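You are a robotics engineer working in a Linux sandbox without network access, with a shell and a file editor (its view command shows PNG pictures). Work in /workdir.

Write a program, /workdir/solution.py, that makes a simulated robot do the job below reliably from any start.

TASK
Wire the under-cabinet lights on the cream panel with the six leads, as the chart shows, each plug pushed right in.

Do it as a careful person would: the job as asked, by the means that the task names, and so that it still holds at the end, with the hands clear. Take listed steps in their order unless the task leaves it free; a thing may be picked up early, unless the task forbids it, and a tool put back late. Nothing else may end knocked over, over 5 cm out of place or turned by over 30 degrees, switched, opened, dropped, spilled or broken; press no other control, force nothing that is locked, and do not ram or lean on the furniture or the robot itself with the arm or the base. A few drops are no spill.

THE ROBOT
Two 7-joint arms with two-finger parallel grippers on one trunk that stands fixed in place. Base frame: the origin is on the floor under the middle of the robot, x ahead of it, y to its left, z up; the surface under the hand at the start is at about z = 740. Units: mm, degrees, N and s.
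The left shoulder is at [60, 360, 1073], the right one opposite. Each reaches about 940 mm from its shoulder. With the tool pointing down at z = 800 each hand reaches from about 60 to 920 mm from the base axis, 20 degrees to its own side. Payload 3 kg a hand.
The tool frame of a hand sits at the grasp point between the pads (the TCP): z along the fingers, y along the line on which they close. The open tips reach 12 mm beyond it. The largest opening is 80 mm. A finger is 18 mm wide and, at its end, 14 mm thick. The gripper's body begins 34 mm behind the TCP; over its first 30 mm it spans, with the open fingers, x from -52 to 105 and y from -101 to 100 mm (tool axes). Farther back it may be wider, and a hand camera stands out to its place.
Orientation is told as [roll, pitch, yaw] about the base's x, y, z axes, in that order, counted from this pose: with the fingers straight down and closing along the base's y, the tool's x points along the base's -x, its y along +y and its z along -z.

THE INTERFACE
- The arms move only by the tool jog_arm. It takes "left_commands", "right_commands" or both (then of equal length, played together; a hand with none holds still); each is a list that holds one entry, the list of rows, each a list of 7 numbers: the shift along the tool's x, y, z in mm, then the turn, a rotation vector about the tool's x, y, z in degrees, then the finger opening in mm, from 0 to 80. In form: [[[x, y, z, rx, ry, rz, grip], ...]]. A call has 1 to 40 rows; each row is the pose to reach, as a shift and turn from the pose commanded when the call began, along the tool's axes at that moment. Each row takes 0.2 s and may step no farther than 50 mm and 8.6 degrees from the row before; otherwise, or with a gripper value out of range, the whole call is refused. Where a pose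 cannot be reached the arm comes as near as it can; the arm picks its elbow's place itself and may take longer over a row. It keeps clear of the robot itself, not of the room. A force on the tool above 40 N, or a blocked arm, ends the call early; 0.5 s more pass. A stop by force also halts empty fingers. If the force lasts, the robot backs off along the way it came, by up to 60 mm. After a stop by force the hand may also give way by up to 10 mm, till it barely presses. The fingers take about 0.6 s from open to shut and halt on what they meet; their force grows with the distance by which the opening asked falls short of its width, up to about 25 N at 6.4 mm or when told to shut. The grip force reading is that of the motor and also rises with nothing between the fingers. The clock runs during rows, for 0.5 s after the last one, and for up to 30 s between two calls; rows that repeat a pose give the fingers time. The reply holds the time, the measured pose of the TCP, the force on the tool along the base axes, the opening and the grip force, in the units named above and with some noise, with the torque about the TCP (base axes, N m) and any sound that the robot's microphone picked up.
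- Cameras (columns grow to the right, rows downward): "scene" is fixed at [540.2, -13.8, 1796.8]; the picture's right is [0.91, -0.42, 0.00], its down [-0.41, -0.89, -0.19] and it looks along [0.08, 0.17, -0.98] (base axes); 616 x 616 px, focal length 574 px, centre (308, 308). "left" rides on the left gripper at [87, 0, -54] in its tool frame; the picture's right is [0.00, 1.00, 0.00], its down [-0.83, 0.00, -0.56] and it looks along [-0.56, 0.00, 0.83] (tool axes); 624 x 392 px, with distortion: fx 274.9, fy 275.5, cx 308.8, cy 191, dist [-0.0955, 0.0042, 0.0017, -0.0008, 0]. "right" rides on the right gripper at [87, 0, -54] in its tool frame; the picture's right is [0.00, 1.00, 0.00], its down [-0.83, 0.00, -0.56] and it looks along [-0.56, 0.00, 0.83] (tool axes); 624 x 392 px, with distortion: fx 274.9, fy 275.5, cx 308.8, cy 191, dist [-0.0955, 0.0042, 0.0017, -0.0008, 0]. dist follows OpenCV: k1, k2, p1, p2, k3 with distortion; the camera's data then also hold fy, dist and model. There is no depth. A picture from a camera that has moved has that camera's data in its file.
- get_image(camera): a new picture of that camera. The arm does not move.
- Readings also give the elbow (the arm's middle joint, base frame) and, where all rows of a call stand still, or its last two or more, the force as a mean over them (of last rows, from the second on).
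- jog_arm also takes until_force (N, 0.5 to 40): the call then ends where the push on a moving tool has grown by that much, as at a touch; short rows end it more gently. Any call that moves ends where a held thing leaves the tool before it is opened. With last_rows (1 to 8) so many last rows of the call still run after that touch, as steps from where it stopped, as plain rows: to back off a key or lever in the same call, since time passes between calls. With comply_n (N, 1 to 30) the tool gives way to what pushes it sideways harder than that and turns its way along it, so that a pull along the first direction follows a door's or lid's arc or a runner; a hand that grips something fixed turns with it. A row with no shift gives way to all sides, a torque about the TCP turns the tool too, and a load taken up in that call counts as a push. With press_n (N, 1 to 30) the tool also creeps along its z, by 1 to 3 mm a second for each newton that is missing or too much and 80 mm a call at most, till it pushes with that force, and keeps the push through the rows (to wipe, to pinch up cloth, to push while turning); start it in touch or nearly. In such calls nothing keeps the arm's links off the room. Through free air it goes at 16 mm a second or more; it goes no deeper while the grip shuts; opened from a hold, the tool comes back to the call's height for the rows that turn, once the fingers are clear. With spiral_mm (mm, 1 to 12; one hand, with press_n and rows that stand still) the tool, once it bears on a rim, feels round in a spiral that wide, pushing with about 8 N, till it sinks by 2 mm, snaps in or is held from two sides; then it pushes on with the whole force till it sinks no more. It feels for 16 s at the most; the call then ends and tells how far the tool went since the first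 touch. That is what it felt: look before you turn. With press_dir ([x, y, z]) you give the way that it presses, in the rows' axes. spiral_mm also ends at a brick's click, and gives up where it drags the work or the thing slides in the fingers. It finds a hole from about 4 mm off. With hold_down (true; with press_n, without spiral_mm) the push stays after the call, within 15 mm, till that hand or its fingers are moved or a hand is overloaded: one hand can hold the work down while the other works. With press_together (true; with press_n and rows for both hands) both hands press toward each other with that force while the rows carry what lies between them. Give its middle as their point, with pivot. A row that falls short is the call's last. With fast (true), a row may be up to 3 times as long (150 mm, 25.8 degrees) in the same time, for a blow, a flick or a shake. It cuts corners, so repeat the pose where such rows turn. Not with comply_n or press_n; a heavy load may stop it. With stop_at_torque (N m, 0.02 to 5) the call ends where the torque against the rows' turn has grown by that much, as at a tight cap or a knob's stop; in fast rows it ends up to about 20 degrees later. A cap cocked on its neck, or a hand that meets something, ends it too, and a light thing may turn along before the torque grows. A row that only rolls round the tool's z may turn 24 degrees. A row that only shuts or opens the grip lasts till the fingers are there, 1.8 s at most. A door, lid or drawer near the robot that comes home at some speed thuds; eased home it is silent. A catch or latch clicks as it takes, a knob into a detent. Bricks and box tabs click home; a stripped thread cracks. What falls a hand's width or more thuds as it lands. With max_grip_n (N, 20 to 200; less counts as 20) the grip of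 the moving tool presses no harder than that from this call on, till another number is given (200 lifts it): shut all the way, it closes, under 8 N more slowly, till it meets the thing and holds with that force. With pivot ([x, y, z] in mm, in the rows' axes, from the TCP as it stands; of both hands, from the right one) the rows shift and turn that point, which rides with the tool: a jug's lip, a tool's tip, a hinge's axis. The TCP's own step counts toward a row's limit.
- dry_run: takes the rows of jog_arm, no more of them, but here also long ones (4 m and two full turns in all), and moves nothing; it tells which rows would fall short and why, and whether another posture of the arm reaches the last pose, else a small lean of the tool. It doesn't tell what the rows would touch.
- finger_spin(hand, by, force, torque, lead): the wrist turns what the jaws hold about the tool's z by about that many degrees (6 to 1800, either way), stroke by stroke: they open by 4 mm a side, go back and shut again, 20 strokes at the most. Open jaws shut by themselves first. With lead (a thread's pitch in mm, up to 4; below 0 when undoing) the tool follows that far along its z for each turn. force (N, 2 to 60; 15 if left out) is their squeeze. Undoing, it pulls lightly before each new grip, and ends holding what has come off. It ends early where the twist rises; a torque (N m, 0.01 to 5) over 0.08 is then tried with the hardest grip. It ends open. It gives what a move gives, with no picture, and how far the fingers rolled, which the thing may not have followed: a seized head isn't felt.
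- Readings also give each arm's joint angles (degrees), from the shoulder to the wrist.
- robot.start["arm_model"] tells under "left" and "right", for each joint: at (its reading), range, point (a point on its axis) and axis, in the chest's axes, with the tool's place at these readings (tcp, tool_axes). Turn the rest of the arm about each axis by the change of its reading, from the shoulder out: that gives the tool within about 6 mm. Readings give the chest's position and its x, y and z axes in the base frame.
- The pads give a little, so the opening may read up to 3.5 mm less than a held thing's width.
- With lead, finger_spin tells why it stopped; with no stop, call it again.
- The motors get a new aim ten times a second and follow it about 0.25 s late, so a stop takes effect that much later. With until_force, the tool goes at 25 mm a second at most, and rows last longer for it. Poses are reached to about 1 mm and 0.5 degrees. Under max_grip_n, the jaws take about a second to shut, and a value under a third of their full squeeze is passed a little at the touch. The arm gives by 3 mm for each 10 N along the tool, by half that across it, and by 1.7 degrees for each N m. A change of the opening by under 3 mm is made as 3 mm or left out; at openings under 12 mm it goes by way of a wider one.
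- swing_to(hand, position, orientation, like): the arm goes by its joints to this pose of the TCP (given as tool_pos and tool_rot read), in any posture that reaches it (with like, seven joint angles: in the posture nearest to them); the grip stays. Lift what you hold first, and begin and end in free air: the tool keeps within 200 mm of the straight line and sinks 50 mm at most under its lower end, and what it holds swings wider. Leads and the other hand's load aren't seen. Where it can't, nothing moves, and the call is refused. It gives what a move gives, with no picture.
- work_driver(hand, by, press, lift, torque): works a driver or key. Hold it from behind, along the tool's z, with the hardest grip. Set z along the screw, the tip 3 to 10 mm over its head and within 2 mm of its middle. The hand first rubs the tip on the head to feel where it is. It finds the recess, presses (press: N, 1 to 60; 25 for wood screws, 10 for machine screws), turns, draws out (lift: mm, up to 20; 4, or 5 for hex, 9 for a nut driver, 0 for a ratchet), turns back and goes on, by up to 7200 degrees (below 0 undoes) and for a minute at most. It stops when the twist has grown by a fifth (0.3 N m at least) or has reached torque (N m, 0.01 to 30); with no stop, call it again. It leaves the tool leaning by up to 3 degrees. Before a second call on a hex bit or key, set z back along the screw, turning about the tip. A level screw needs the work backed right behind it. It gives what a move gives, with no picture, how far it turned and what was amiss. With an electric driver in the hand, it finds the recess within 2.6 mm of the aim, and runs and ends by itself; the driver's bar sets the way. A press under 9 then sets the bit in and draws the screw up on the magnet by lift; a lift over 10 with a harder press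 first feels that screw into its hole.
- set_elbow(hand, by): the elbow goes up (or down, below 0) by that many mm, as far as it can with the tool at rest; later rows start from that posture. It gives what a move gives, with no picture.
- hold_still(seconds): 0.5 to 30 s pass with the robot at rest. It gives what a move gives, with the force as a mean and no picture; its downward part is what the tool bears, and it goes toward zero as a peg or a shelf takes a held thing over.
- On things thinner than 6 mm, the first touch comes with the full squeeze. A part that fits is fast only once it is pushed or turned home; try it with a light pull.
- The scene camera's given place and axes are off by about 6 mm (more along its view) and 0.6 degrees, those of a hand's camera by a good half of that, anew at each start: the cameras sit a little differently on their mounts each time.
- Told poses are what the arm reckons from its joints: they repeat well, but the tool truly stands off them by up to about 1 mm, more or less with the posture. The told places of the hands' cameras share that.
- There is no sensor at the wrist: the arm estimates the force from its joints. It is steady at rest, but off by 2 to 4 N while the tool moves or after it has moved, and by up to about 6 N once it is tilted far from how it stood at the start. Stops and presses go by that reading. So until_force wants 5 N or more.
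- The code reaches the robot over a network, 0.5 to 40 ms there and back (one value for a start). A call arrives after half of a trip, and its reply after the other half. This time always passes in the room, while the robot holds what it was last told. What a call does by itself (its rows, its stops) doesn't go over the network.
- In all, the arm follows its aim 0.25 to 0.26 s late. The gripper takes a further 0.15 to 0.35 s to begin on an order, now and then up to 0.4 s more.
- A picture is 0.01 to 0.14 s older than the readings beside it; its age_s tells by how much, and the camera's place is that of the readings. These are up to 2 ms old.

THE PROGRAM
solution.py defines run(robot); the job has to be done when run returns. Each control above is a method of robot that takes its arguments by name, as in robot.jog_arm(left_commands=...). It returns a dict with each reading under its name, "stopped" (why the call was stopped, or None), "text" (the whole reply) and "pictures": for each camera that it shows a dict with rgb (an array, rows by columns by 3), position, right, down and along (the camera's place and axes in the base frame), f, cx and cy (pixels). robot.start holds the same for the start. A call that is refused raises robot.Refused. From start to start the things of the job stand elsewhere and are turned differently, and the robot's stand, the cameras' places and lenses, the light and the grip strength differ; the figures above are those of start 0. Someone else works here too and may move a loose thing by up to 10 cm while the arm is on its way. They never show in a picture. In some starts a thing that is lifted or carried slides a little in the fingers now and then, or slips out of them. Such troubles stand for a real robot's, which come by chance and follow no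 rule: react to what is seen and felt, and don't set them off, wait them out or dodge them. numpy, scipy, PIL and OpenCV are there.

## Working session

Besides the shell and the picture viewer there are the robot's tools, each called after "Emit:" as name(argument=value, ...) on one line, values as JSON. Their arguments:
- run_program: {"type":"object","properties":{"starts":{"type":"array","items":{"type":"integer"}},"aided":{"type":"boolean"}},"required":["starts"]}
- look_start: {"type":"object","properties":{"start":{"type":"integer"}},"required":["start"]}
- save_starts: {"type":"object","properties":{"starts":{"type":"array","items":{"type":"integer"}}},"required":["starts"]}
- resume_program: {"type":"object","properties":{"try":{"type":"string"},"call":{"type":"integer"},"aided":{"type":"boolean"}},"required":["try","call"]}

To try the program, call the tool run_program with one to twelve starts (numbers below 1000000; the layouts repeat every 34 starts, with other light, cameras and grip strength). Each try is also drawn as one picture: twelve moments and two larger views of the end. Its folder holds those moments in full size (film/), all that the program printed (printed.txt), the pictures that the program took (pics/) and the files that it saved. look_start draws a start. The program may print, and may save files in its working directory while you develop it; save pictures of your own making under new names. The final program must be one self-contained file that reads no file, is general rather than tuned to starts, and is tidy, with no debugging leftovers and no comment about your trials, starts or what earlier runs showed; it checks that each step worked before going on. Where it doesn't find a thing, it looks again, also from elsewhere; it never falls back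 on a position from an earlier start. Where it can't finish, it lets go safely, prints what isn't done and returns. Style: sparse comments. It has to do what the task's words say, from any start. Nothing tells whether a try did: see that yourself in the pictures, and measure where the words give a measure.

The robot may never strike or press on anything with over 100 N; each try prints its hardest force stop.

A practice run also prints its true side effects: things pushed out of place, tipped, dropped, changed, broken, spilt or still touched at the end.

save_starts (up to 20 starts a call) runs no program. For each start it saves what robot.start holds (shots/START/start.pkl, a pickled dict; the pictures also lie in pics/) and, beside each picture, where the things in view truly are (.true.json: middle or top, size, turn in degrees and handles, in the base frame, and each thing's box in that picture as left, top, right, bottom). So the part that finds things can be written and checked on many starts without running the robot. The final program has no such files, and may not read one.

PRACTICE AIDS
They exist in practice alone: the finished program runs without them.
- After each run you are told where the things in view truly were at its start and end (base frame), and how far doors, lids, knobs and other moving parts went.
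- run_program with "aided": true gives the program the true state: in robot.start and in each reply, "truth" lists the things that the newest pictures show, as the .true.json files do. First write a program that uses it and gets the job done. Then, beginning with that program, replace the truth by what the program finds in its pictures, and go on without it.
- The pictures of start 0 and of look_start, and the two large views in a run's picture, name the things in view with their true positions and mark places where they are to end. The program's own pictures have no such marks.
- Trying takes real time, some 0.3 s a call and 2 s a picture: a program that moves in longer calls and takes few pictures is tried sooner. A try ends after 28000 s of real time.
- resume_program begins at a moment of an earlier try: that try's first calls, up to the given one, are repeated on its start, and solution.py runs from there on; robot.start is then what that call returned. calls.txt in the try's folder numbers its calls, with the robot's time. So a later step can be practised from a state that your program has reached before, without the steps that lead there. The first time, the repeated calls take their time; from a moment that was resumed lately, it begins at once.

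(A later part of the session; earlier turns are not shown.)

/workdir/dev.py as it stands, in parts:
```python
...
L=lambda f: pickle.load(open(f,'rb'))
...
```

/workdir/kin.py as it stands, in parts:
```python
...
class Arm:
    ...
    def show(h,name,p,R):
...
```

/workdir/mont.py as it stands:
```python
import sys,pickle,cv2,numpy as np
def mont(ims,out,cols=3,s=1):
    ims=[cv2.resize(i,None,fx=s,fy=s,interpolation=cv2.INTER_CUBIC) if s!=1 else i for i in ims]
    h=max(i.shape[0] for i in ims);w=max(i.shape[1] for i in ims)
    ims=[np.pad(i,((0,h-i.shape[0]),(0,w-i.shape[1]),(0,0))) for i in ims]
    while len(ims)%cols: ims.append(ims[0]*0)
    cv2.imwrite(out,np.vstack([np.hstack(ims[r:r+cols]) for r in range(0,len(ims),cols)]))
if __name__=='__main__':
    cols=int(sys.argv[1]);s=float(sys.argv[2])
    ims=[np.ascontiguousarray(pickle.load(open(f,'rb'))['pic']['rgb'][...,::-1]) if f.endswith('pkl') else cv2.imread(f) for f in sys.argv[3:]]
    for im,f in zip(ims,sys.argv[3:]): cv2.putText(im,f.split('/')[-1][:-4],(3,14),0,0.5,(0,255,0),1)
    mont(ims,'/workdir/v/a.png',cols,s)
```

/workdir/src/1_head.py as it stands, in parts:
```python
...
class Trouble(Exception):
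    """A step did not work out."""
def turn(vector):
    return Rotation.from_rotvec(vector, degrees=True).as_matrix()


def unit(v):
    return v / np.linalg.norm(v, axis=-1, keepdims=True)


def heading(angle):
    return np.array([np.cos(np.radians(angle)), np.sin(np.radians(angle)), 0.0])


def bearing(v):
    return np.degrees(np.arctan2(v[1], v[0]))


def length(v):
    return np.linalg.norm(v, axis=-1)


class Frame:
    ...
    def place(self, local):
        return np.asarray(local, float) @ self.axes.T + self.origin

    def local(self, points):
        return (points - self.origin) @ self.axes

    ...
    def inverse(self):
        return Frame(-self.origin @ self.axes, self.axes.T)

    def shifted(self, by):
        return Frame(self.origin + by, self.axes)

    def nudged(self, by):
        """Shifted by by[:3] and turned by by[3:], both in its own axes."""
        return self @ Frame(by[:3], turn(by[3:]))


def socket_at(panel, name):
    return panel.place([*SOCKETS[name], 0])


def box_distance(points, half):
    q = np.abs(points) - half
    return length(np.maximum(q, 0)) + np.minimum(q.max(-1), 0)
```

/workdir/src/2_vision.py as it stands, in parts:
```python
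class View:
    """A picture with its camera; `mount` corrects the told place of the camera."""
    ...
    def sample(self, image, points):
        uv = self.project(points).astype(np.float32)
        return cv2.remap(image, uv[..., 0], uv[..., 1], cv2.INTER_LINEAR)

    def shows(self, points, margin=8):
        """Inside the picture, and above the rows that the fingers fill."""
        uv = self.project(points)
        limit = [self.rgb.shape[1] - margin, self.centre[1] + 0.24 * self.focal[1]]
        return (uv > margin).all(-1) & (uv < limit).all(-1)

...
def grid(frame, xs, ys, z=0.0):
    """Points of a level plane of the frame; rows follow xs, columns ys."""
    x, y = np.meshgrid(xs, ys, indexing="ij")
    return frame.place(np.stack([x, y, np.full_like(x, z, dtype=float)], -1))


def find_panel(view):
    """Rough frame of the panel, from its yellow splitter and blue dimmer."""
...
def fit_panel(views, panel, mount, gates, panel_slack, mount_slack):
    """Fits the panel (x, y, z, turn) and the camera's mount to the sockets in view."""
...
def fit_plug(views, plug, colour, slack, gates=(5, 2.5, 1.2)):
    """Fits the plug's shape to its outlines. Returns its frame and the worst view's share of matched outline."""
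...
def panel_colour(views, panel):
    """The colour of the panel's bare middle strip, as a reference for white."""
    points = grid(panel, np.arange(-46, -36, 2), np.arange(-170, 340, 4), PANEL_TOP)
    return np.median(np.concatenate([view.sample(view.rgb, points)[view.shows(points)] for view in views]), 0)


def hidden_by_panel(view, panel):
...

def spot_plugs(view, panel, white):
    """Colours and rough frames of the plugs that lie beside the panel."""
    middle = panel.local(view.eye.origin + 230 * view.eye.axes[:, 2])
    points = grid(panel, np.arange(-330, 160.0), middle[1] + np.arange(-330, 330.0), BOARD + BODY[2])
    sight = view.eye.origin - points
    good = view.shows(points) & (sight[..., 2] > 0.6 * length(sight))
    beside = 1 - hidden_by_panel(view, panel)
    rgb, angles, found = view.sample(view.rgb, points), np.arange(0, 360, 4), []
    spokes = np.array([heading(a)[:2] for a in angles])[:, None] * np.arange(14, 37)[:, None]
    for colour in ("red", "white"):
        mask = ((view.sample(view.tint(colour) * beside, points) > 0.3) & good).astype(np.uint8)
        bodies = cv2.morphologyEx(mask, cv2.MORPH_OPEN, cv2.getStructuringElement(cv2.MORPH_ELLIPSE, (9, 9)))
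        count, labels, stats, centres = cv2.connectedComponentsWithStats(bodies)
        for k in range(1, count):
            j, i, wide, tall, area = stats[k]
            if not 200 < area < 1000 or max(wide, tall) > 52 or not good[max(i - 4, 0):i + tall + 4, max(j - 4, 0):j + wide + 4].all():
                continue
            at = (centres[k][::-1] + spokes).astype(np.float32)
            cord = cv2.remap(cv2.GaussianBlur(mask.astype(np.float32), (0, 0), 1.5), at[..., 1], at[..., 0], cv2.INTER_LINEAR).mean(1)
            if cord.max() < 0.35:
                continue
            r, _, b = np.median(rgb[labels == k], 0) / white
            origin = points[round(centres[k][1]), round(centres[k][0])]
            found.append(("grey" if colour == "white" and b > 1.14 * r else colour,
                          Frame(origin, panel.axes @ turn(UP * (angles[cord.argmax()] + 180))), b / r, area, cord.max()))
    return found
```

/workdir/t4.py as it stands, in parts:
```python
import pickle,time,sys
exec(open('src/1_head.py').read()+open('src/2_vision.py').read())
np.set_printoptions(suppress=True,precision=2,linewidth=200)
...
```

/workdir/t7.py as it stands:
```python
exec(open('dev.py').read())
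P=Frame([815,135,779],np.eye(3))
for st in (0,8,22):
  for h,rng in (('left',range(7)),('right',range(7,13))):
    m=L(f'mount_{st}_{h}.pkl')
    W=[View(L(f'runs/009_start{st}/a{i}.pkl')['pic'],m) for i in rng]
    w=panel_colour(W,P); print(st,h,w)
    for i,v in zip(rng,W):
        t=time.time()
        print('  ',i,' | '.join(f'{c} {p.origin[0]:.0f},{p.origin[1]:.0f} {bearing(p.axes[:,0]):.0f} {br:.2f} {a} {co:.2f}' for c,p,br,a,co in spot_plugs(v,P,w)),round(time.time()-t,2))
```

```bash
cd /workdir; python3 - <<'E'
s=open('src/2_vision.py').read()
old=s[s.index("def spot_plugs"):]
new='''def spot_plugs(view, panel, white):
    """Colours and rough frames of the plugs that lie beside the panel."""
    middle = panel.local(view.eye.origin + 230 * view.eye.axes[:, 2])
    points = grid(panel, np.arange(-330, 160.0), middle[1] + np.arange(-330, 330.0), BOARD + BODY[2])
    sight = view.eye.origin - points
    good = view.shows(points) & (sight[..., 2] > 0.6 * length(sight))
    beside = view.sample(hidden_by_panel(view, panel), points) == 0
    r, g, b = view.sample(cv2.GaussianBlur(view.rgb, (0, 0), 0.6) / white.astype(np.float32), points).transpose(2, 0, 1)
    angles, found = np.arange(0, 360, 4), []
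    spokes = np.array([heading(a)[:2] for a in angles])[:, None] * np.arange(14, 37)[:, None]
    for colour, mask in (("red", (r > 1.75 * g + 0.03)), ("white", (b > 0.85 * r + 0.01) & beside)):
        mask = (mask & good).astype(np.uint8)
        bodies = cv2.morphologyEx(mask, cv2.MORPH_OPEN, cv2.getStructuringElement(cv2.MORPH_ELLIPSE, (9, 9)))
        count, labels, stats, centres = cv2.connectedComponentsWithStats(bodies)
        soft = cv2.GaussianBlur(mask.astype(np.float32), (0, 0), 1.5)
        for k in range(1, count):
            j, i, wide, tall, area = stats[k]
            near = np.s_[max(i - 4, 0):i + tall + 4, max(j - 4, 0):j + wide + 4]
            if not 200 < area < 1000 or max(wide, tall) > 52 or not good[near].all():
                continue
            at = (centres[k][::-1] + spokes).astype(np.float32)
            cord = cv2.remap(soft, at[..., 1], at[..., 0], cv2.INTER_LINEAR).mean(1)
            if cord.max() < 0.35:
                continue
            shade = np.percentile(r[labels == k], 80) / np.percentile(r[near][mask[near] == 0], 60)
            origin = points[round(centres[k][1]), round(centres[k][0])]
            found.append(("grey" if colour == "white" and shade < 1.3 else colour,
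                          Frame(origin, panel.axes @ turn(UP * (angles[cord.argmax()] + 180))), shade,np.percentile(r[labels == k], 80), cord.max()))
    return found


'''
open('src/2_vision.py','w').write(s.replace(old,new))
E
sed -i 's/{br:.2f} {a} /{br:.2f} {a:.2f} /' t7.py; python3 t7.py | grep -v '^   [0-9]*  0'
```

```text
0 left [156.09 156.34 151.  ]
   2 red 622,182 -96 1.65 0.94 0.90 | white 674,182 -96 1.33 0.79 0.83 0.12
   6 red 570,182 -92 1.65 1.09 0.91 | red 570,509 88 1.71 1.09 0.88 | red 623,508 88 1.82 1.08 0.90 | red 623,181 -88 1.66 1.19 0.89 | white 571,77 88 1.87 1.25 0.88 | white 623,78 88 1.75 1.31 0.90 | white 675,78 88 1.85 1.33 0.87 | white 675,180 -88 1.34 0.91 0.87 | grey 675,509 88 1.29 0.86 0.90 0.13
0 right [158.07 154.91 146.78]
   12 red 570,186 -92 1.56 0.93 0.88 | red 622,186 -92 1.63 1.00 0.86 | white 569,-252 -92 1.74 1.13 0.88 | white 570,80 88 2.00 1.07 0.88 | white 622,-251 -92 2.16 1.10 0.89 | white 622,80 88 2.19 1.09 0.88 | white 674,-251 -92 2.08 1.08 0.86 | white 674,81 88 2.07 1.09 0.90 | white 675,182 -88 1.37 0.79 0.88 0.1
8 left [158.88 150.84 139.42]
   2 red 621,181 -96 1.63 0.94 0.90 | grey 673,181 -96 1.30 0.78 0.82 0.11
   6 red 570,180 -92 1.61 1.01 0.89 | red 569,509 88 1.65 0.95 0.91 | red 623,181 -92 1.65 1.13 0.90 | red 622,509 88 1.84 1.02 0.93 | white 571,76 88 1.77 1.13 0.82 | white 623,77 88 1.71 1.20 0.87 | white 674,510 88 1.35 0.85 0.88 | white 675,76 88 1.77 1.26 0.81 | white 675,180 -92 1.39 0.91 0.86 0.11
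8 right [162.79 156.09 141.99]
   12 red 571,188 -92 1.54 0.94 0.92 | red 624,188 -92 1.66 0.99 0.88 | white 571,-249 -92 1.77 1.14 0.94 | white 571,82 88 1.96 1.04 0.91 | white 623,-250 -92 1.96 1.12 0.92 | white 624,82 88 2.13 1.06 0.91 | white 676,-250 -92 1.91 1.10 0.91 | white 676,82 88 1.99 1.06 0.89 | white 677,184 -88 1.36 0.78 0.90 0.13
22 left [154.   146.07 136.49]
   2 red 622,183 -96 1.63 1.01 0.93 | grey 674,183 -96 1.26 0.80 0.86 0.1
   6 red 570,182 -92 1.58 1.09 0.90 | red 570,509 88 1.66 1.03 0.93 | red 622,182 -92 1.62 1.18 0.91 | red 622,509 88 1.78 1.02 0.89 | white 570,77 88 1.79 1.25 0.90 | white 623,78 88 1.71 1.30 0.90 | white 675,78 88 1.73 1.32 0.90 | grey 675,510 88 1.22 0.79 0.91 | white 675,181 -88 1.32 0.91 0.90 0.11
22 right [160.5  150.58 138.51]
   12 red 568,187 -92 1.62 1.02 0.91 | red 621,187 -88 1.62 1.05 0.90 | white 568,-251 -92 1.76 1.33 0.88 | white 568,81 88 1.99 1.15 0.86 | white 621,-251 -92 2.04 1.33 0.90 | white 621,81 88 2.20 1.18 0.88 | white 673,-251 -92 2.01 1.30 0.87 | white 673,82 88 2.17 1.20 0.88 | white 674,184 -88 1.36 0.85 0.89 0.12
```

```bash
cd /workdir; python3 - <<'E'
s=open('src/2_vision.py').read()
s=s.replace("shade < 1.3 else","shade < 1.53 else").replace(", shade,np.percentile(r[labels == k], 80), cord.max()))","))")
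open('src/2_vision.py','w').write(s)
E
cat > src/3_hand.py <<'E'
DOWN = np.diag([-1.0, 1.0, -1.0])
CAMERA = np.array([87.0, 0.0, -54.0])


def pose(origin, roll=0.0, pitch=0.0, yaw=0.0):
    return Frame(origin, Rotation.from_euler("xyz", [roll, pitch, yaw], degrees=True).as_matrix() @ DOWN)


class Hand:
    def __init__(self, robot, side):
        self.robot, self.side, self.reply = robot, side, robot.start
        self.sign = 1 if side == "left" else -1
        self.shoulder = np.add(robot.start["chest position"], robot.start["arm_model"][side]["point"][0])
        self.mid_yaw = -40 if side == "left" else 70
        self.aim, self.grip = self.tool, min(self.read("opening"), 80.0)
        self.mount, self.white, self.panel_z = np.zeros(6), None, None
        self.heard = ""

    def read(self, name):
        return np.array(self.reply[f"{self.side}_{name}"], float)[()]

    @property
    def tool(self):
        return pose(self.read("tool_pos"), *self.read("tool_rot"))

    def numbers(self, frame):
        """Position and angles, the yaw counted within the wrist's range."""
        roll, pitch, yaw = Rotation.from_matrix(frame.axes @ DOWN).as_euler("xyz", degrees=True)
        return np.array([*frame.origin, roll, pitch, (yaw - self.mid_yaw + 180) % 360 + self.mid_yaw - 180])

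    def path(self, waypoints, step, swing):
        poses, last = [], self.numbers(self.aim)
        for goal in map(self.numbers, waypoints):
            count = max(1, int(np.ceil(max(length((goal - last)[:3]) / step, length((goal - last)[3:]) / swing))))
            poses += [pose(n[:3], *n[3:]) for n in np.linspace(last, goal, count + 1)[1:]]
            last = goal
        return poses

    def commands(self, poses):
        steps = [self.aim.inverse() @ p for p in poses]
        rows = [[*map(float, [*s.origin, *Rotation.from_matrix(s.axes).as_rotvec(degrees=True), self.grip])] for s in steps]
        return {f"{self.side}_commands": [rows]}

    def jog(self, poses, **options):
        self.reply = self.robot.jog_arm(**self.commands(poses), **options)
        self.heard += str(self.reply.get("heard", ""))

    def move(self, *waypoints, step=40, swing=7, rest=0, grip=None, **options):
        """Returns False where a force stopped the hand."""
        self.grip = self.grip if grip is None else grip
        poses = self.path(waypoints or [self.aim], step, swing)
        poses += poses[-1:] * rest
        for k in range(0, len(poses), 20):
            self.jog(poses[k:k + 20], **options)
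            if self.reply["stopped"]:
                line = self.path(poses[k:k + 20], 0.25, 1)
                self.aim = min(line, key=lambda p: length(p.origin - self.tool.origin))
                if length(self.aim.origin - self.tool.origin) > 3:
                    self.aim = self.tool
                return False
            self.aim = poses[k:k + 20][-1]
        return True

    def go(self, *waypoints, **options):
        """A move through free air."""
        if not self.move(*waypoints, **options):
            raise Trouble(f"the {self.side} hand was stopped on its way")
        miss = self.aim.inverse() @ self.tool
        if length(miss.origin) > 3.5 or np.trace(miss.axes) < 2.997:
            self.aim = self.tool
            return False
        return True

    def look(self):
        return View(self.robot.get_image(camera=self.side)["pictures"][self.side], self.mount)

    def stretch(self, frame):
        """Distance of the wrist from the shoulder."""
        x, y, z = frame.local(self.shoulder)
        return np.hypot(np.hypot(x, y) - 88, z + 207)

    def rise(self, z):
        if self.aim.origin[2] < z - 1:
            self.go(self.aim.shifted(UP * (z - self.aim.origin[2])))


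E
cat > src/4_plan.py <<'E'
def shell(outline_xz, y0, y1, pitch=7):
    """Points on the sides of a prism of the tool's frame."""
    corners = np.array(outline_xz, float)
    ring = np.concatenate([np.linspace(a, b, 2 + int(length(b - a) / pitch))[:-1] for a, b in zip(corners, np.roll(corners, -1, 0))])
    return np.array([(x, y, z) for x, z in ring for y in np.linspace(y0, y1, 2 + int(abs(y1 - y0) / pitch))])


PALM = np.concatenate([
    shell([(-23, -35), (23, -35), (31, -60), (31, -95), (-31, -95), (-31, -60)], -101, 101, 10),
    shell([(-52, -45), (-30, -45), (-30, -83), (-52, -83)], -18, 18),
    shell([(97, -47), (108, -67), (90, -81), (28, -100), (28, -88), (77, -61)], -12, 12),
    shell([(-45, -100), (45, -100), (45, -170), (-45, -170)], -35, 35, 14),
])


def hand_points(opening):
    finger = np.concatenate([shell([(-9, 12), (9, 12), (9, -8), (-9, -8)], 0, 14, 6),
                             shell([(-9, -8), (9, -8), (10, -35), (-10, -35)], 8, 26, 9)]) + [0, opening / 2, 0]
    return np.concatenate([PALM, finger, finger * [1, -1, 1]])


def clearance(tool, opening, boxes):
    """Least gap between the hand and the boxes; the fingertips may come nearer than the rest."""
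    local = hand_points(opening)
    points, bonus = tool.place(local), 3.0 * (local[:, 2] > 0)
    near = [(frame, half) for frame, half in boxes if box_distance(frame.local(tool.origin), half) < 190]
    return min([20, *((box_distance(frame.local(points), half) + bonus).min() for frame, half in near)])


@dataclass
class Grasp:
    angle: float  # between the fingers and the plug's nose
    back: float  # of the TCP behind the body's front face
    roll: float = 0
    flip: bool = False  # the camera on the cord's side

    def tool(self, plug):
        nose = plug.axes[:, 0]
        up = turn(nose * self.roll) @ unit(UP - nose * nose[2])
        c, s = heading(self.angle)[:2]
        x, z = (s * nose + c * up) * (-1 if self.flip else 1), c * nose - s * up
        height = 12 * s + 9 * abs(c) - 4
        return Frame(plug.origin + (BODY[0] - self.back) * nose + height * up, np.column_stack([x, np.cross(z, x), z]))


def is_flat(plug):
    return abs(plug.axes[2, 1]) > abs(plug.axes[2, 2])


def squeezed(tool, plug, flat):
    """The plug's frame in the tool's, once the pads have centred and squared it."""
    hold = tool.inverse() @ plug
    nose, across = unit(hold.axes[:, 0] * [1, 0, 1]), np.array([0.0, 1.0, 0.0])
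    side = np.cross(across, nose) if flat else across
    return Frame(hold.origin * [1, 0, 1], np.column_stack([nose, side, np.cross(nose, side)]))


def seated(hold, mouth, lean):
    """The tool's frame with the held plug home in a socket, leaning toward the bearing `lean`."""
    nose, across = hold.axes[:, 0], np.array([0.0, 1.0, 0.0])
    toward = unit(np.cross(across, nose))
    axes = np.column_stack([-UP, heading(lean), np.cross(-UP, heading(lean))]) @ np.array([nose, toward, np.cross(nose, toward)])
    return Frame(mouth - axes @ hold.place([BODY[0], 0, 0]), axes)


@dataclass(eq=False)
class Plug:
    colour: str
    frame: Frame
    mate: "Plug" = None
    socket: str = None


E
cat > src/5_job.py <<'E'
OPEN = 30


class Job:
    def __init__(self, robot):
        self.robot = robot
        self.hands = [Hand(robot, "left"), Hand(robot, "right")]
        self.panel, self.plugs, self.active, self.views = None, [], None, []

    def level(self, height):
        return self.panel.origin[2] + height

    def use(self, hand):
        """Parks the other hand."""
        if self.active is not hand:
            for other in self.hands:
                if other is not hand:
                    self.park(other)
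            self.active = hand
            if hand and hand.panel_z:
                self.panel.origin[2] = hand.panel_z

    def park(self, hand):
        hand.rise(TABLE_Z + 230)
        hand.go(pose([430, 430 * hand.sign, TABLE_Z + 260]))

    def locate_panel(self):
        self.panel = find_panel(View(self.robot.start["pictures"]["scene"]))
        spots = [(self.hands[0], 250), (self.hands[1], -100), (self.hands[0], 500), (self.hands[1], -400)]
        while self.panel is None:
            if not spots:
                raise Trouble("the panel was not found")
            hand, y = spots.pop(0)
            self.use(hand)
            hand.go(pose([640, y, TABLE_Z + 260]), grip=80, rest=1)
            self.panel = find_panel(hand.look())

    def calibrate(self, hand, stations):
        """Looks at the sockets from several sides, to learn the panel's place and the camera's mount."""
        self.use(hand)
        views = []
        for *origin, pitch, yaw in stations:
            hand.go(self.panel @ pose(origin, 0, pitch, yaw), grip=80, rest=1)
            views.append(hand.look())
            if len(views) == 1 and hand is self.hands[0]:
                self.panel = find_panel(views[0]) or self.panel
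        self.panel, hand.mount, seen = fit_panel(views, self.panel, np.zeros(6), (11, 7, 4, 2), [10, 10, 5, 2], [3, 3, 6, .4, .4, .4])
        if len(seen) < 8:
            raise Trouble("the sockets were not recognised")
        hand.white, hand.panel_z = panel_colour(views, self.panel), self.panel.origin[2]

    def find_leads(self):
        """Finds the twelve plugs and pairs them."""
        left, right = self.hands
        for hand, x, y in ((right, -205, -220), (left, -205, 200), (left, -235, 0), (right, -250, -330), (left, -250, 330), (left, -150, 100)):
            self.use(hand)
            hand.rise(self.level(120))
            hand.go(self.panel @ pose([x, y, 175], 0, 10), rest=1)
            for colour, frame in spot_plugs(hand.look(), self.panel, hand.white):
                if all(length(frame.origin - p.frame.origin) > 18 for p in self.plugs):
                    self.plugs.append(Plug(colour, frame))
            if len(self.plugs) >= 12:
                break

        def misfit(pair):
            a, b = (p.frame for p in pair)
            span = a.place([-21, 0, 0]) - b.place([-21, 0, 0])
            return abs(length(span) - CORD) / 100 + length(unit(span) - a.axes[:, 0]) + length(unit(span) + b.axes[:, 0])

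        for a, b in sorted(itertools.combinations(self.plugs, 2), key=misfit):
            if a.colour == b.colour and not a.mate and not b.mate:
                a.mate, b.mate = b, a
        self.plugs = [p for p in self.plugs if p.mate]

    def survey(self, hand, point):
        """Two pictures of a place."""
        self.use(hand)
        hand.rise(self.level(140))
        out = bearing(point - hand.shoulder)
        views = []
        for behind, aside in ((130, -45), (50, 45)):
            eye = np.array([*point[:2], self.level(195)]) - behind * heading(out) + aside * hand.sign * heading(out + 90)
            tool = pose(eye, yaw=out)
            hand.go(tool.shifted(-tool.axes @ CAMERA), grip=OPEN, rest=1)
            views.append(hand.look())
        return views

    def measure(self, views, colour, rough):
        fits = [fit_plug(views, rough.nudged([0, 0, -2 * (roll > 0), roll, 0, 0]), colour, [6, 6, 6, 20, 10, 12]) for roll in (0, 90)]
        return max(fits, key=lambda fit: fit[1])

    def update(self, hand, views, wanted):
        """Brings the places of the loose plugs up to date; tells whether the wanted one was seen."""
        missing, found = [p for p in self.plugs if not p.socket], []
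        for colour, rough in [spot for view in views[::-1] for spot in spot_plugs(view, self.panel, hand.white)]:
            same = [p for p in self.plugs if not p.socket and length(p.frame.origin - rough.origin) < 9]
            if same and same[0] is not wanted:
                missing = [p for p in missing if p is not same[0]]
            elif all(length(frame.origin - rough.origin) > 14 for _, frame in found):
                frame, quality = self.measure(views, colour, rough)
                if quality > 0.8:
                    found.append((colour, frame))
        cost = np.array([[np.sqrt(length(p.frame.origin - frame.origin)) + 6 * (not views[-1].shows(p.frame.origin)) + 2 * (p.colour != colour)
                          + 100 * ((p.colour == "red") != (colour == "red")) for p in missing] for colour, frame in found])
        seen = False
        for i, j in zip(*linear_sum_assignment(cost.reshape(len(found), len(missing)))):
            if cost[i, j] < 50:
                missing[j].frame = found[i][1]
                seen |= missing[j] is wanted
        return seen

    def locate(self, hand, plug):
        for shift in ((0, 0), (-40, 110), (-40, -110)):
            self.views = self.survey(hand, plug.frame.origin + self.panel.axes @ [*shift, 0])
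            if self.update(hand, self.views, plug):
                return
        raise Trouble(f"a {plug.colour} plug was not found")

    def obstacles(self, moved):
        """Boxes that the hand must not touch, and boxes around the cords that rise from the sockets."""
        def box(x0, x1, y0, y1, z1, z0=-80):
            return self.panel.nudged([(x0 + x1) / 2, (y0 + y1) / 2, (z0 + z1) / 2, 0, 0, 0]), np.array([x1 - x0, y1 - y0, z1 - z0]) / 2

        hard, soft = [box(*block) for block in BLOCKS] + [box(-600, 400, -900, 900, BOARD)], []
        for plug in self.plugs:
            if plug.socket:
                x, y = SOCKETS[plug.socket]
                hard += [box(x - 8, x + 8, y - 8, y + 8, 26, 0), box(x - 3, x + 3, y - 3, y + 3, 34, 0)]
                soft.append(box(x - 12, x + 12, y - 12, y + 12, 100, 34))
            elif plug is not moved:
                hard.append((plug.frame, BODY + [9, 1, 0]))
        return hard, soft

    def pose_cost(self, hand, tool, opening, obstacles):
        yaw, stretch = hand.numbers(tool)[5], hand.stretch(tool)
        if stretch > 712 or abs(yaw - hand.mid_yaw) > 160:
            return np.inf
        hard, soft = (clearance(tool, opening, boxes) for boxes in obstacles)
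        return np.inf if hard < 1.5 else max(0, 7 - hard) ** 2 + max(0, 10 - soft) / 2 + max(0, stretch - 690) / 3

    def best_lean(self, hand, plug, hold, socket, obstacles):
        flat = abs(hold.axes[1, 2]) > 0.7
        leans = range(60, 271, 15) if plug.colour != "white" else [180] if flat else [90, 270]
        mouth, options = socket_at(self.panel, socket), []
        for lean in bearing(self.panel.axes[:, 0]) + np.array(leans):
            cost = self.pose_cost(hand, seated(hold, mouth, lean), 26 if flat else 22, obstacles)
            options.append((cost + 2 * heading(lean) @ unit(plug.mate.frame.origin - mouth) + 2, lean))
        return min(options)

    def plan(self, hand, plug, socket):
        """The grasp that leaves most room, both where the plug lies and at its socket."""
        obstacles, options = self.obstacles(plug), []
        for angle, back in itertools.product((36, 38, 41, 45, 50), (21, 24)):
            grasps = [Grasp(angle, back, roll) for roll in (0, -6, 6, -12, 12)]
            costs = [self.pose_cost(hand, g.tool(plug.frame), OPEN, obstacles) + abs(g.roll) / 2 for g in grasps]
            if min(costs) < np.inf:
                grasp = grasps[np.argmin(costs)]
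                hold = squeezed(grasp.tool(plug.frame), plug.frame, is_flat(plug.frame))
                cost = self.best_lean(hand, plug, hold, socket, obstacles)[0]
                options.append((min(costs) + cost + abs(angle - 42) / 4 + (back - 21) / 2, grasp))
        return min(options, key=lambda option: option[0], default=(np.inf, None))

    def pick(self, hand, plug, grasp):
        """Takes the plug; returns its frame in the tool's."""
        above = grasp.tool(plug.frame).shifted(45 * UP)
        if not hand.go(above.shifted(70 * UP), above, grip=OPEN, rest=1):
            raise Trouble("the plug is out of reach")
        frame, quality = fit_plug([*self.views, hand.look()], plug.frame, plug.colour, [3, 3, 3, 10, 6, 6])
        if quality < 0.7:
            raise Trouble("the plug is no longer where it was")
        plug.frame = frame
        tool = grasp.tool(frame)
        hand.go(tool.shifted(15 * UP), step=15)
        if not hand.move(tool, step=4, rest=1, until_force=10):
            raise Trouble("the fingers met something on the way down")
        hand.move(grip=0, rest=1)
        width = hand.read("opening")
        if min(abs(width - 11.4), abs(width - 15.4)) > 1.3:
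            raise Trouble(f"the fingers closed to {width:.1f} mm")
        return squeezed(hand.tool, frame, width > 13.4)

    def check_hold(self, hand, plug, hold, view):
        if hand.read("opening") < 9:
            raise Trouble("the plug slipped out")
        slack = [3, 1, 1, 0.1, 3, 1] if abs(hold.axes[1, 1]) > 0.7 else [3, 1, 1, 0.1, 1, 3]
        frame, quality = fit_plug([view], hand.tool @ hold, plug.colour, slack)
        return hand.tool.inverse() @ frame, quality

    def insert(self, hand, plug, hold, socket):
        self.check_hold(hand, plug, hold, hand.look())
        hand.go(hand.aim.shifted(40 * UP), step=15, rest=1)
        self.check_hold(hand, plug, hold, hand.look())
        cost, lean = self.best_lean(hand, plug, hold, socket, self.obstacles(plug))
        if cost == np.inf:
            raise Trouble("no room to insert the plug as it is held")
        seat = seated(hold, socket_at(self.panel, socket), lean)
        hover = seat.shifted(75 * UP)
        stage = self.panel.local(hover.origin)
        stage = Frame(self.panel.place([-125, *stage[1:]]), hover.axes)
        hand.go(hand.aim.shifted(30 * UP), stage, hover, step=25, rest=1)
        views = [hand.look()]
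        hand.go(seat.shifted(40 * UP), step=15, rest=1)
        views.append(hand.look())
        self.check_hold(hand, plug, hold, views[-1])
        self.panel, _, seen = fit_panel(views, self.panel, hand.mount, (7, 3), [4, 4, 0.5, 0.3], np.full(6, 1e-3))
        seat = seated(hold, socket_at(self.panel, socket), lean)
        nose = NOSE[plug.colour]
        hand.go(seat.shifted((nose + 4) * UP), step=12, rest=2)
        hand.heard = ""
        hand.move(seat.shifted(-1 * UP), step=1.5, until_force=7)
        if hand.tool.origin[2] - seat.origin[2] > nose - 3:
            hand.jog([hand.aim] * 5, press_n=15, spiral_mm=4, press_dir=(-UP @ hand.aim.axes).tolist())
            hand.aim = hand.tool
        if hand.tool.origin[2] - seat.origin[2] > nose - 3:
            raise Trouble("the plug did not find the socket")
        for push in (3, 5, 7, 9):
            hand.move(hand.aim.shifted((seat.origin[2] - push - hand.aim.origin[2]) * UP), step=1.5, rest=2)
            if "snap" in hand.heard and hand.read("contact_force")[2] > 10:
                break
        hand.look()
        hand.move(hand.aim.shifted((hand.tool.origin[2] - hand.aim.origin[2]) * UP))
        plug.socket, plug.frame = socket, hand.tool @ hold
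        hand.move(grip=hand.read("opening") + 11, rest=1)
        hand.go(hand.aim.nudged([0, 0, -45, 0, 0, 0]), step=15)
        hand.look()
        hand.rise(self.level(170))
        pull = plug.mate.frame.origin - plug.frame.origin
        if not plug.mate.socket and length(pull) > CORD:
            plug.mate.frame = plug.mate.frame.shifted(pull * (CORD / length(pull) - 1) * [1, 1, 0])

    def connect(self, plug, socket):
        for _ in range(3):
            mouth = socket_at(self.panel, socket)
            hand = min(self.hands, key=lambda h: length(mouth - h.shoulder))
            try:
                self.locate(hand, plug)
                cost, grasp = self.plan(hand, plug, socket)
                if cost == np.inf:
                    raise Trouble("no room to take the plug")
                self.insert(hand, plug, self.pick(hand, plug, grasp), socket)
                return
            except Trouble as trouble:
                print(f"{socket}: {trouble}")
                self.let_go(hand, plug)

    def let_go(self, hand, plug):
        if hand.grip == 0 and hand.read("opening") > 5:
            hand.rise(self.level(90))
            hand.go(self.taken.shifted(70 * UP), self.taken.shifted(15 * UP), step=25)
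            hand.move(self.taken, step=4, until_force=8)
        hand.move(grip=OPEN)
        hand.rise(self.level(140))

    def work(self):
        left, right = self.hands
        self.locate_panel()
        self.calibrate(left, [(-50, 95, 115, 0, 0), (-25, 245, 80, 35, 90), (-40, 130, 110, -30, 0), (-25, -25, 80, 22, -90), (-10, -30, 110, -38, -90)])
        self.calibrate(right, [(-70, -155, 105, -10, 0), (-28, -185, 85, 20, -70), (-30, -185, 80, 5, 90), (-30, -230, 110, -38, 90)])
        self.find_leads()
        ends = {}
        for colour in NOSE:
            leads = [p for p in self.plugs if p.colour == colour and self.panel.local(p.frame.origin)[1] < self.panel.local(p.mate.frame.origin)[1]]
            leads.sort(key=lambda p: -self.panel.local(p.frame.origin + p.mate.frame.origin)[0])
            for plug, (_, low, high) in zip(leads, [row for row in CHART if row[0] == colour]):
                ends[low], ends[high] = plug, plug.mate
        ends["SPLITTER A"], ends["BAR"] = ends["BAR"], ends["SPLITTER A"]
        ends["SPLITTER IN"], ends["DIMMER OUT"] = ends["DIMMER OUT"], ends["SPLITTER IN"]
        for socket in ["BRASS PUCK", "BLACK PUCK", "SPLITTER C", "SPLITTER B", "SPLITTER A", "BAR", "SPLITTER IN", "DIMMER OUT",
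                       "DRIVER OUT", "DIMMER IN", "SENSOR", "DIMMER SENSE"]:
            self.connect(ends[socket], socket)
        self.use(None)


def run(robot):
    Job(robot).work()
E
python3 - <<'E'
s=open('/workdir/src/5_job.py').read()
s=s.replace("        hand.move(grip=0, rest=1)\n","        self.taken = tool\n        hand.move(grip=0, rest=1)\n")
open('/workdir/src/5_job.py','w').write(s)
E
cat > wrap.py <<'E'


# ---- practice wrapper ----
import pickle, time, traceback
np.set_printoptions(suppress=True, precision=1, linewidth=250)
_log = open("log.txt", "w"); _ev = []; _st = {"n": 0, "t": 0, "truth": {}, "t0": time.time()}
def LOG(*a):
    print(f"[{_st['n']} {_st['t']:.0f}s]", *a, file=_log, flush=True)
def _d(p):
    n = p.axes[:, 0]; side = unit(np.cross(UP, n) + 1e-9)
    return f"{p.origin} yaw {bearing(n):.1f} el {np.degrees(np.arcsin(np.clip(n[2],-1,1))):.1f} roll {np.degrees(np.arctan2(p.axes[:,1]@np.cross(n,side),p.axes[:,1]@side)):.1f}"
def _h(p):
    return f"{p.origin} ang {np.degrees(np.arctan2(p.axes[0,0],p.axes[2,0])):.1f}"
class _Proxy:
    def __init__(s, r):
        s.r = r; s.start = r.start; s.Refused = r.Refused; s.last = r.start
    def __getattr__(s, name):
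        def call(**kw):
            out = getattr(s.r, name)(**kw); _st["n"] += 1
            if name == "get_image":
                pic = out["pictures"][kw["camera"]]; pic["n"] = _st["n"]
                _ev.append(("pic", _st["n"], kw["camera"], {k: v for k, v in s.last.items() if k not in ("pictures", "text", "truth", "arm_model")}, out.get("truth")))
                LOG("PIC", kw["camera"])
            elif name == "dry_run":
                LOG("DRY", {k: v for k, v in out.items() if k != "pictures"})
            else:
                s.last = out; _st["t"] = out["time_s"]
                h = kw.get("hand") or ("left" if "left_commands" in kw else "right")
                rows = kw.get(h + "_commands", [[]])[0]
                LOG("  ", name[:3], h[0], len(rows), {k: v for k, v in kw.items() if "comm" not in k and k != "press_dir"} or "", out[h + "_tool_pos"], out[h + "_tool_rot"], "F", out[h + "_contact_force"], "o", out[h + "_opening"],
                    "q", np.round(out[h + "_joint angles"]).astype(int).tolist(), (out["stopped"] or "")[:90], out.get("heard", ""), out.get(f"the {h} tool went since the first touch", ""))
            return out
        return call
def _trace(owner, name, show):
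    f = owner[name] if isinstance(owner, dict) else getattr(owner, name)
    def g(*a, **k):
        t = time.process_time(); out = f(*a, **k)
        LOG(name, show(a, out), f"({time.process_time()-t:.1f})")
        return out
    owner.__setitem__(name, g) if isinstance(owner, dict) else setattr(owner, name, g)
_vi = View.__init__
def _view(s, picture, *a):
    _vi(s, picture, *a); s.n = picture.get("n", 0)
View.__init__ = _view
def _fp(a, o):
    _ev.append(("fit", [v.n for v in a[0]], a[2], (a[1].origin, a[1].axes), (o[0].origin, o[0].axes), o[1]))
    return f"{[v.n for v in a[0]]} {a[2]} {_d(o[0])} q {o[1]:.2f}"
def _pp(a, o):
    _ev.append(("panel", [v.n for v in a[0]], (o[0].origin.copy(), o[0].axes), o[1]))
    return f"{o[0].origin} {bearing(o[0].axes[:,0]):.2f} {np.round(o[1],2).tolist()} {len(o[2])} {o[2] if len(o[2])<8 else ''}"
def _ch(a, o):
    _ev.append(("hold", a[4].n, a[2].colour, (a[3].origin, a[3].axes)))
    return f"{_h(a[3])} -> {_h(o[0])} q {o[1]:.2f}"
_trace(globals(), "fit_plug", _fp)
_trace(globals(), "fit_panel", _pp)
_trace(Job, "check_hold", _ch)
_trace(Job, "plan", lambda a, o: f"{o[0]:.1f} {o[1]}")
_trace(Job, "find_leads", lambda a, o: " | ".join(f"{p.colour} {p.frame.origin[:2]}" for p in a[0].plugs))
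_seated = seated
_ins = Job.insert
def _insert(s, hand, plug, hold, socket):
    cost, lean = s.best_lean(hand, plug, hold, socket, s.obstacles(plug))
    LOG("INSERT", socket, "lean", round(lean), round(cost, 1))
    _ins(s, hand, plug, hold, socket)
    LOG("DONE", socket, "front", plug.frame.place([13, 0, 0]) - socket_at(s.panel, socket), "heard", hand.heard)
    print(socket, "ok", plug.frame.place([13, 0, 0]) - socket_at(s.panel, socket), hand.heard, f"{_st['t']:.0f}s real {time.time()-_st['t0']:.0f}")
    s.robot.get_image(camera="scene")
Job.insert = _insert
_con = Job.connect
def _connect(s, plug, socket):
    LOG("==== CONNECT", socket, _d(plug.frame)); _con(s, plug, socket)
Job.connect = _connect
_ti = Trouble.__init__
def _trouble(s, m): _ti(s, m); LOG("TROUBLE", m)
Trouble.__init__ = _trouble
_run = run
def run(robot):
    try:
        _run(_Proxy(robot))
    except Exception:
        LOG(traceback.format_exc()); print(traceback.format_exc()[-600:])
    pickle.dump(_ev, open("ev.pkl", "wb"))
E
cat > build.sh <<'E'
cd /workdir; cat src/[0-9]*.py > solution.py; [ "$1" = final ] || cat wrap.py >> solution.py; python3 -c "import solution" ; rm -f log.txt
E
cat > t8.py <<'E'
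exec(open('dev.py').read())
class R: start=L('shots/0/start.pkl')
for dy in (0,50):
    J=Job(R); J.panel=Frame([815,135+dy,779],np.eye(3))
    def mk(c,x,y0,y1):
        a=Plug(c,Frame([x,y0+dy,754],turn(UP*-90)));b=Plug(c,Frame([x,y1+dy,754],turn(UP*90)));a.mate=b;b.mate=a;J.plugs+=[a,b];return a,b
    Wa,Wb,Wc=[mk('white',x,-249.5,79.5) for x in (674,622,570)];Ra,Rb=[mk('red',x,180,510) for x in (622,570)];G=mk('grey',674,180,510)
    for p,s in [(Wa[0],'BRASS PUCK'),(Wb[0],'BLACK PUCK'),(Wb[1],'SPLITTER C'),(Wa[1],'SPLITTER B'),(Wc[1],'SPLITTER A'),(Wc[0],'BAR'),(Ra[1],'SPLITTER IN'),(Ra[0],'DIMMER OUT'),(Rb[1],'DRIVER OUT'),(Rb[0],'DIMMER IN'),(G[1],'SENSOR'),(G[0],'DIMMER SENSE')]:
        if s=='BAR': p.frame=Frame([615,-145+dy,754],turn(UP*-115))
        o=[]
        for h in J.hands:
            t=time.time();c,g=J.plan(h,p,s)
            if g:
                ob=J.obstacles(p);T=g.tool(p.frame);hold=squeezed(T,p.frame,False);l=J.best_lean(h,p,hold,s,ob)[1];S=seated(hold,socket_at(J.panel,s),l)
                o.append(f'{h.side} {c:.1f} {g.angle} {g.back} {g.roll} lean {l:.0f} clr {clearance(T,30,ob[0]):.1f} {clearance(S,22,ob[0]):.1f} {clearance(S,22,ob[1]):.1f} str {h.stretch(T):.0f} {h.stretch(S):.0f} t {time.time()-t:.1f}')
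        print(s,o)
        p.socket=s;p.frame=Frame(socket_at(J.panel,s)+13*UP,np.eye(3))
E
sh build.sh; python3 t8.py
```

```text
BRASS PUCK ['left inf 41 21 6 lean 90 clr 3.1 -7.2 20.0 str 701 725 t 0.1', 'right 20.1 45 21 6 lean 270 clr 3.2 9.2 20.0 str 586 693 t 0.1']
BLACK PUCK ['left 27.7 41 21 0 lean 90 clr 4.0 9.0 -8.9 str 670 706 t 0.1', 'right 9.6 41 21 0 lean 270 clr 4.0 9.0 20.0 str 562 626 t 0.2']
SPLITTER C ['left 31.0 36 24 0 lean 90 clr 2.7 5.0 20.0 str 668 707 t 0.2', 'right inf 36 21 0 lean 90 clr 2.7 2.0 20.0 str 574 830 t 0.1']
SPLITTER B ['left 2.4 45 21 0 lean 90 clr 7.0 9.2 20.0 str 685 695 t 0.2', 'right inf 36 21 0 lean 90 clr 2.7 9.0 20.0 str 618 854 t 0.1']
SPLITTER A ['left 25.7 36 24 0 lean 90 clr 2.7 5.0 20.0 str 630 688 t 0.2', 'right inf 36 21 0 lean 90 clr 2.7 2.0 20.0 str 532 878 t 0.1']
BAR ['left 8.4 41 24 0 lean 90 clr 5.3 6.8 20.0 str 653 616 t 0.2', 'right 25.5 38 24 0 lean 270 clr 4.8 5.1 -9.9 str 677 689 t 0.2']
SPLITTER IN ['left 20.4 45 24 0 lean 180 clr 4.7 6.5 -6.8 str 499 600 t 0.7']
DIMMER OUT ['left 7.3 50 21 0 lean 165 clr 5.2 9.4 8.8 str 498 580 t 0.8']
DRIVER OUT ['left 1.8 41 21 0 lean 120 clr 7.0 9.0 20.0 str 453 628 t 0.6']
DIMMER IN ['left 4.0 50 21 0 lean 180 clr 7.0 9.4 11.0 str 449 570 t 0.8']
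SENSOR ['left 14.7 50 21 -6 lean 120 clr 4.0 9.4 20.0 str 531 561 t 0.3']
DIMMER SENSE ['left 9.4 50 21 0 lean 180 clr 7.0 7.6 1.0 str 548 574 t 0.9']
BRASS PUCK ['left inf 41 21 6 lean 90 clr 3.1 -7.2 20.0 str 671 709 t 0.2', 'right 24.1 45 21 6 lean 270 clr 3.2 9.2 20.0 str 607 705 t 0.2']
BLACK PUCK ['left 22.4 41 21 0 lean 90 clr 4.0 9.0 -8.9 str 639 684 t 0.2', 'right 9.6 41 21 0 lean 270 clr 4.0 9.0 20.0 str 586 634 t 0.2']
SPLITTER C ['left 26.8 36 24 0 lean 90 clr 2.7 5.0 20.0 str 637 694 t 0.2', 'right inf 36 21 0 lean 90 clr 2.7 2.0 20.0 str 599 860 t 0.1']
SPLITTER B ['left 0.3 41 21 0 lean 90 clr 7.0 8.9 20.0 str 665 686 t 0.3', 'right inf 36 21 0 lean 90 clr 2.7 9.0 20.0 str 641 884 t 0.1']
SPLITTER A ['left 25.7 36 24 0 lean 90 clr 2.7 5.0 20.0 str 597 680 t 0.2', 'right inf 36 21 0 lean 90 clr 2.7 2.0 20.0 str 558 910 t 0.1']
BAR ['left 8.4 41 24 0 lean 90 clr 5.3 6.8 20.0 str 630 610 t 0.3', 'right 41.7 41 24 0 lean 270 clr 5.3 3.3 -9.9 str 696 711 t 0.2']
SPLITTER IN ['left 20.4 45 24 0 lean 180 clr 4.7 6.5 -6.8 str 502 587 t 0.8']
DIMMER OUT ['left 7.3 50 21 0 lean 165 clr 5.2 9.4 8.8 str 496 573 t 0.8']
DRIVER OUT ['left 1.8 41 21 0 lean 120 clr 7.0 9.0 20.0 str 455 640 t 0.6']
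DIMMER IN ['left 4.0 50 21 0 lean 180 clr 7.0 9.4 11.0 str 446 568 t 0.8']
SENSOR ['left 14.7 50 21 -6 lean 120 clr 4.0 9.4 20.0 str 535 576 t 0.3']
DIMMER SENSE ['left 9.4 50 21 0 lean 180 clr 7.0 7.6 1.0 str 546 569 t 0.9']
```

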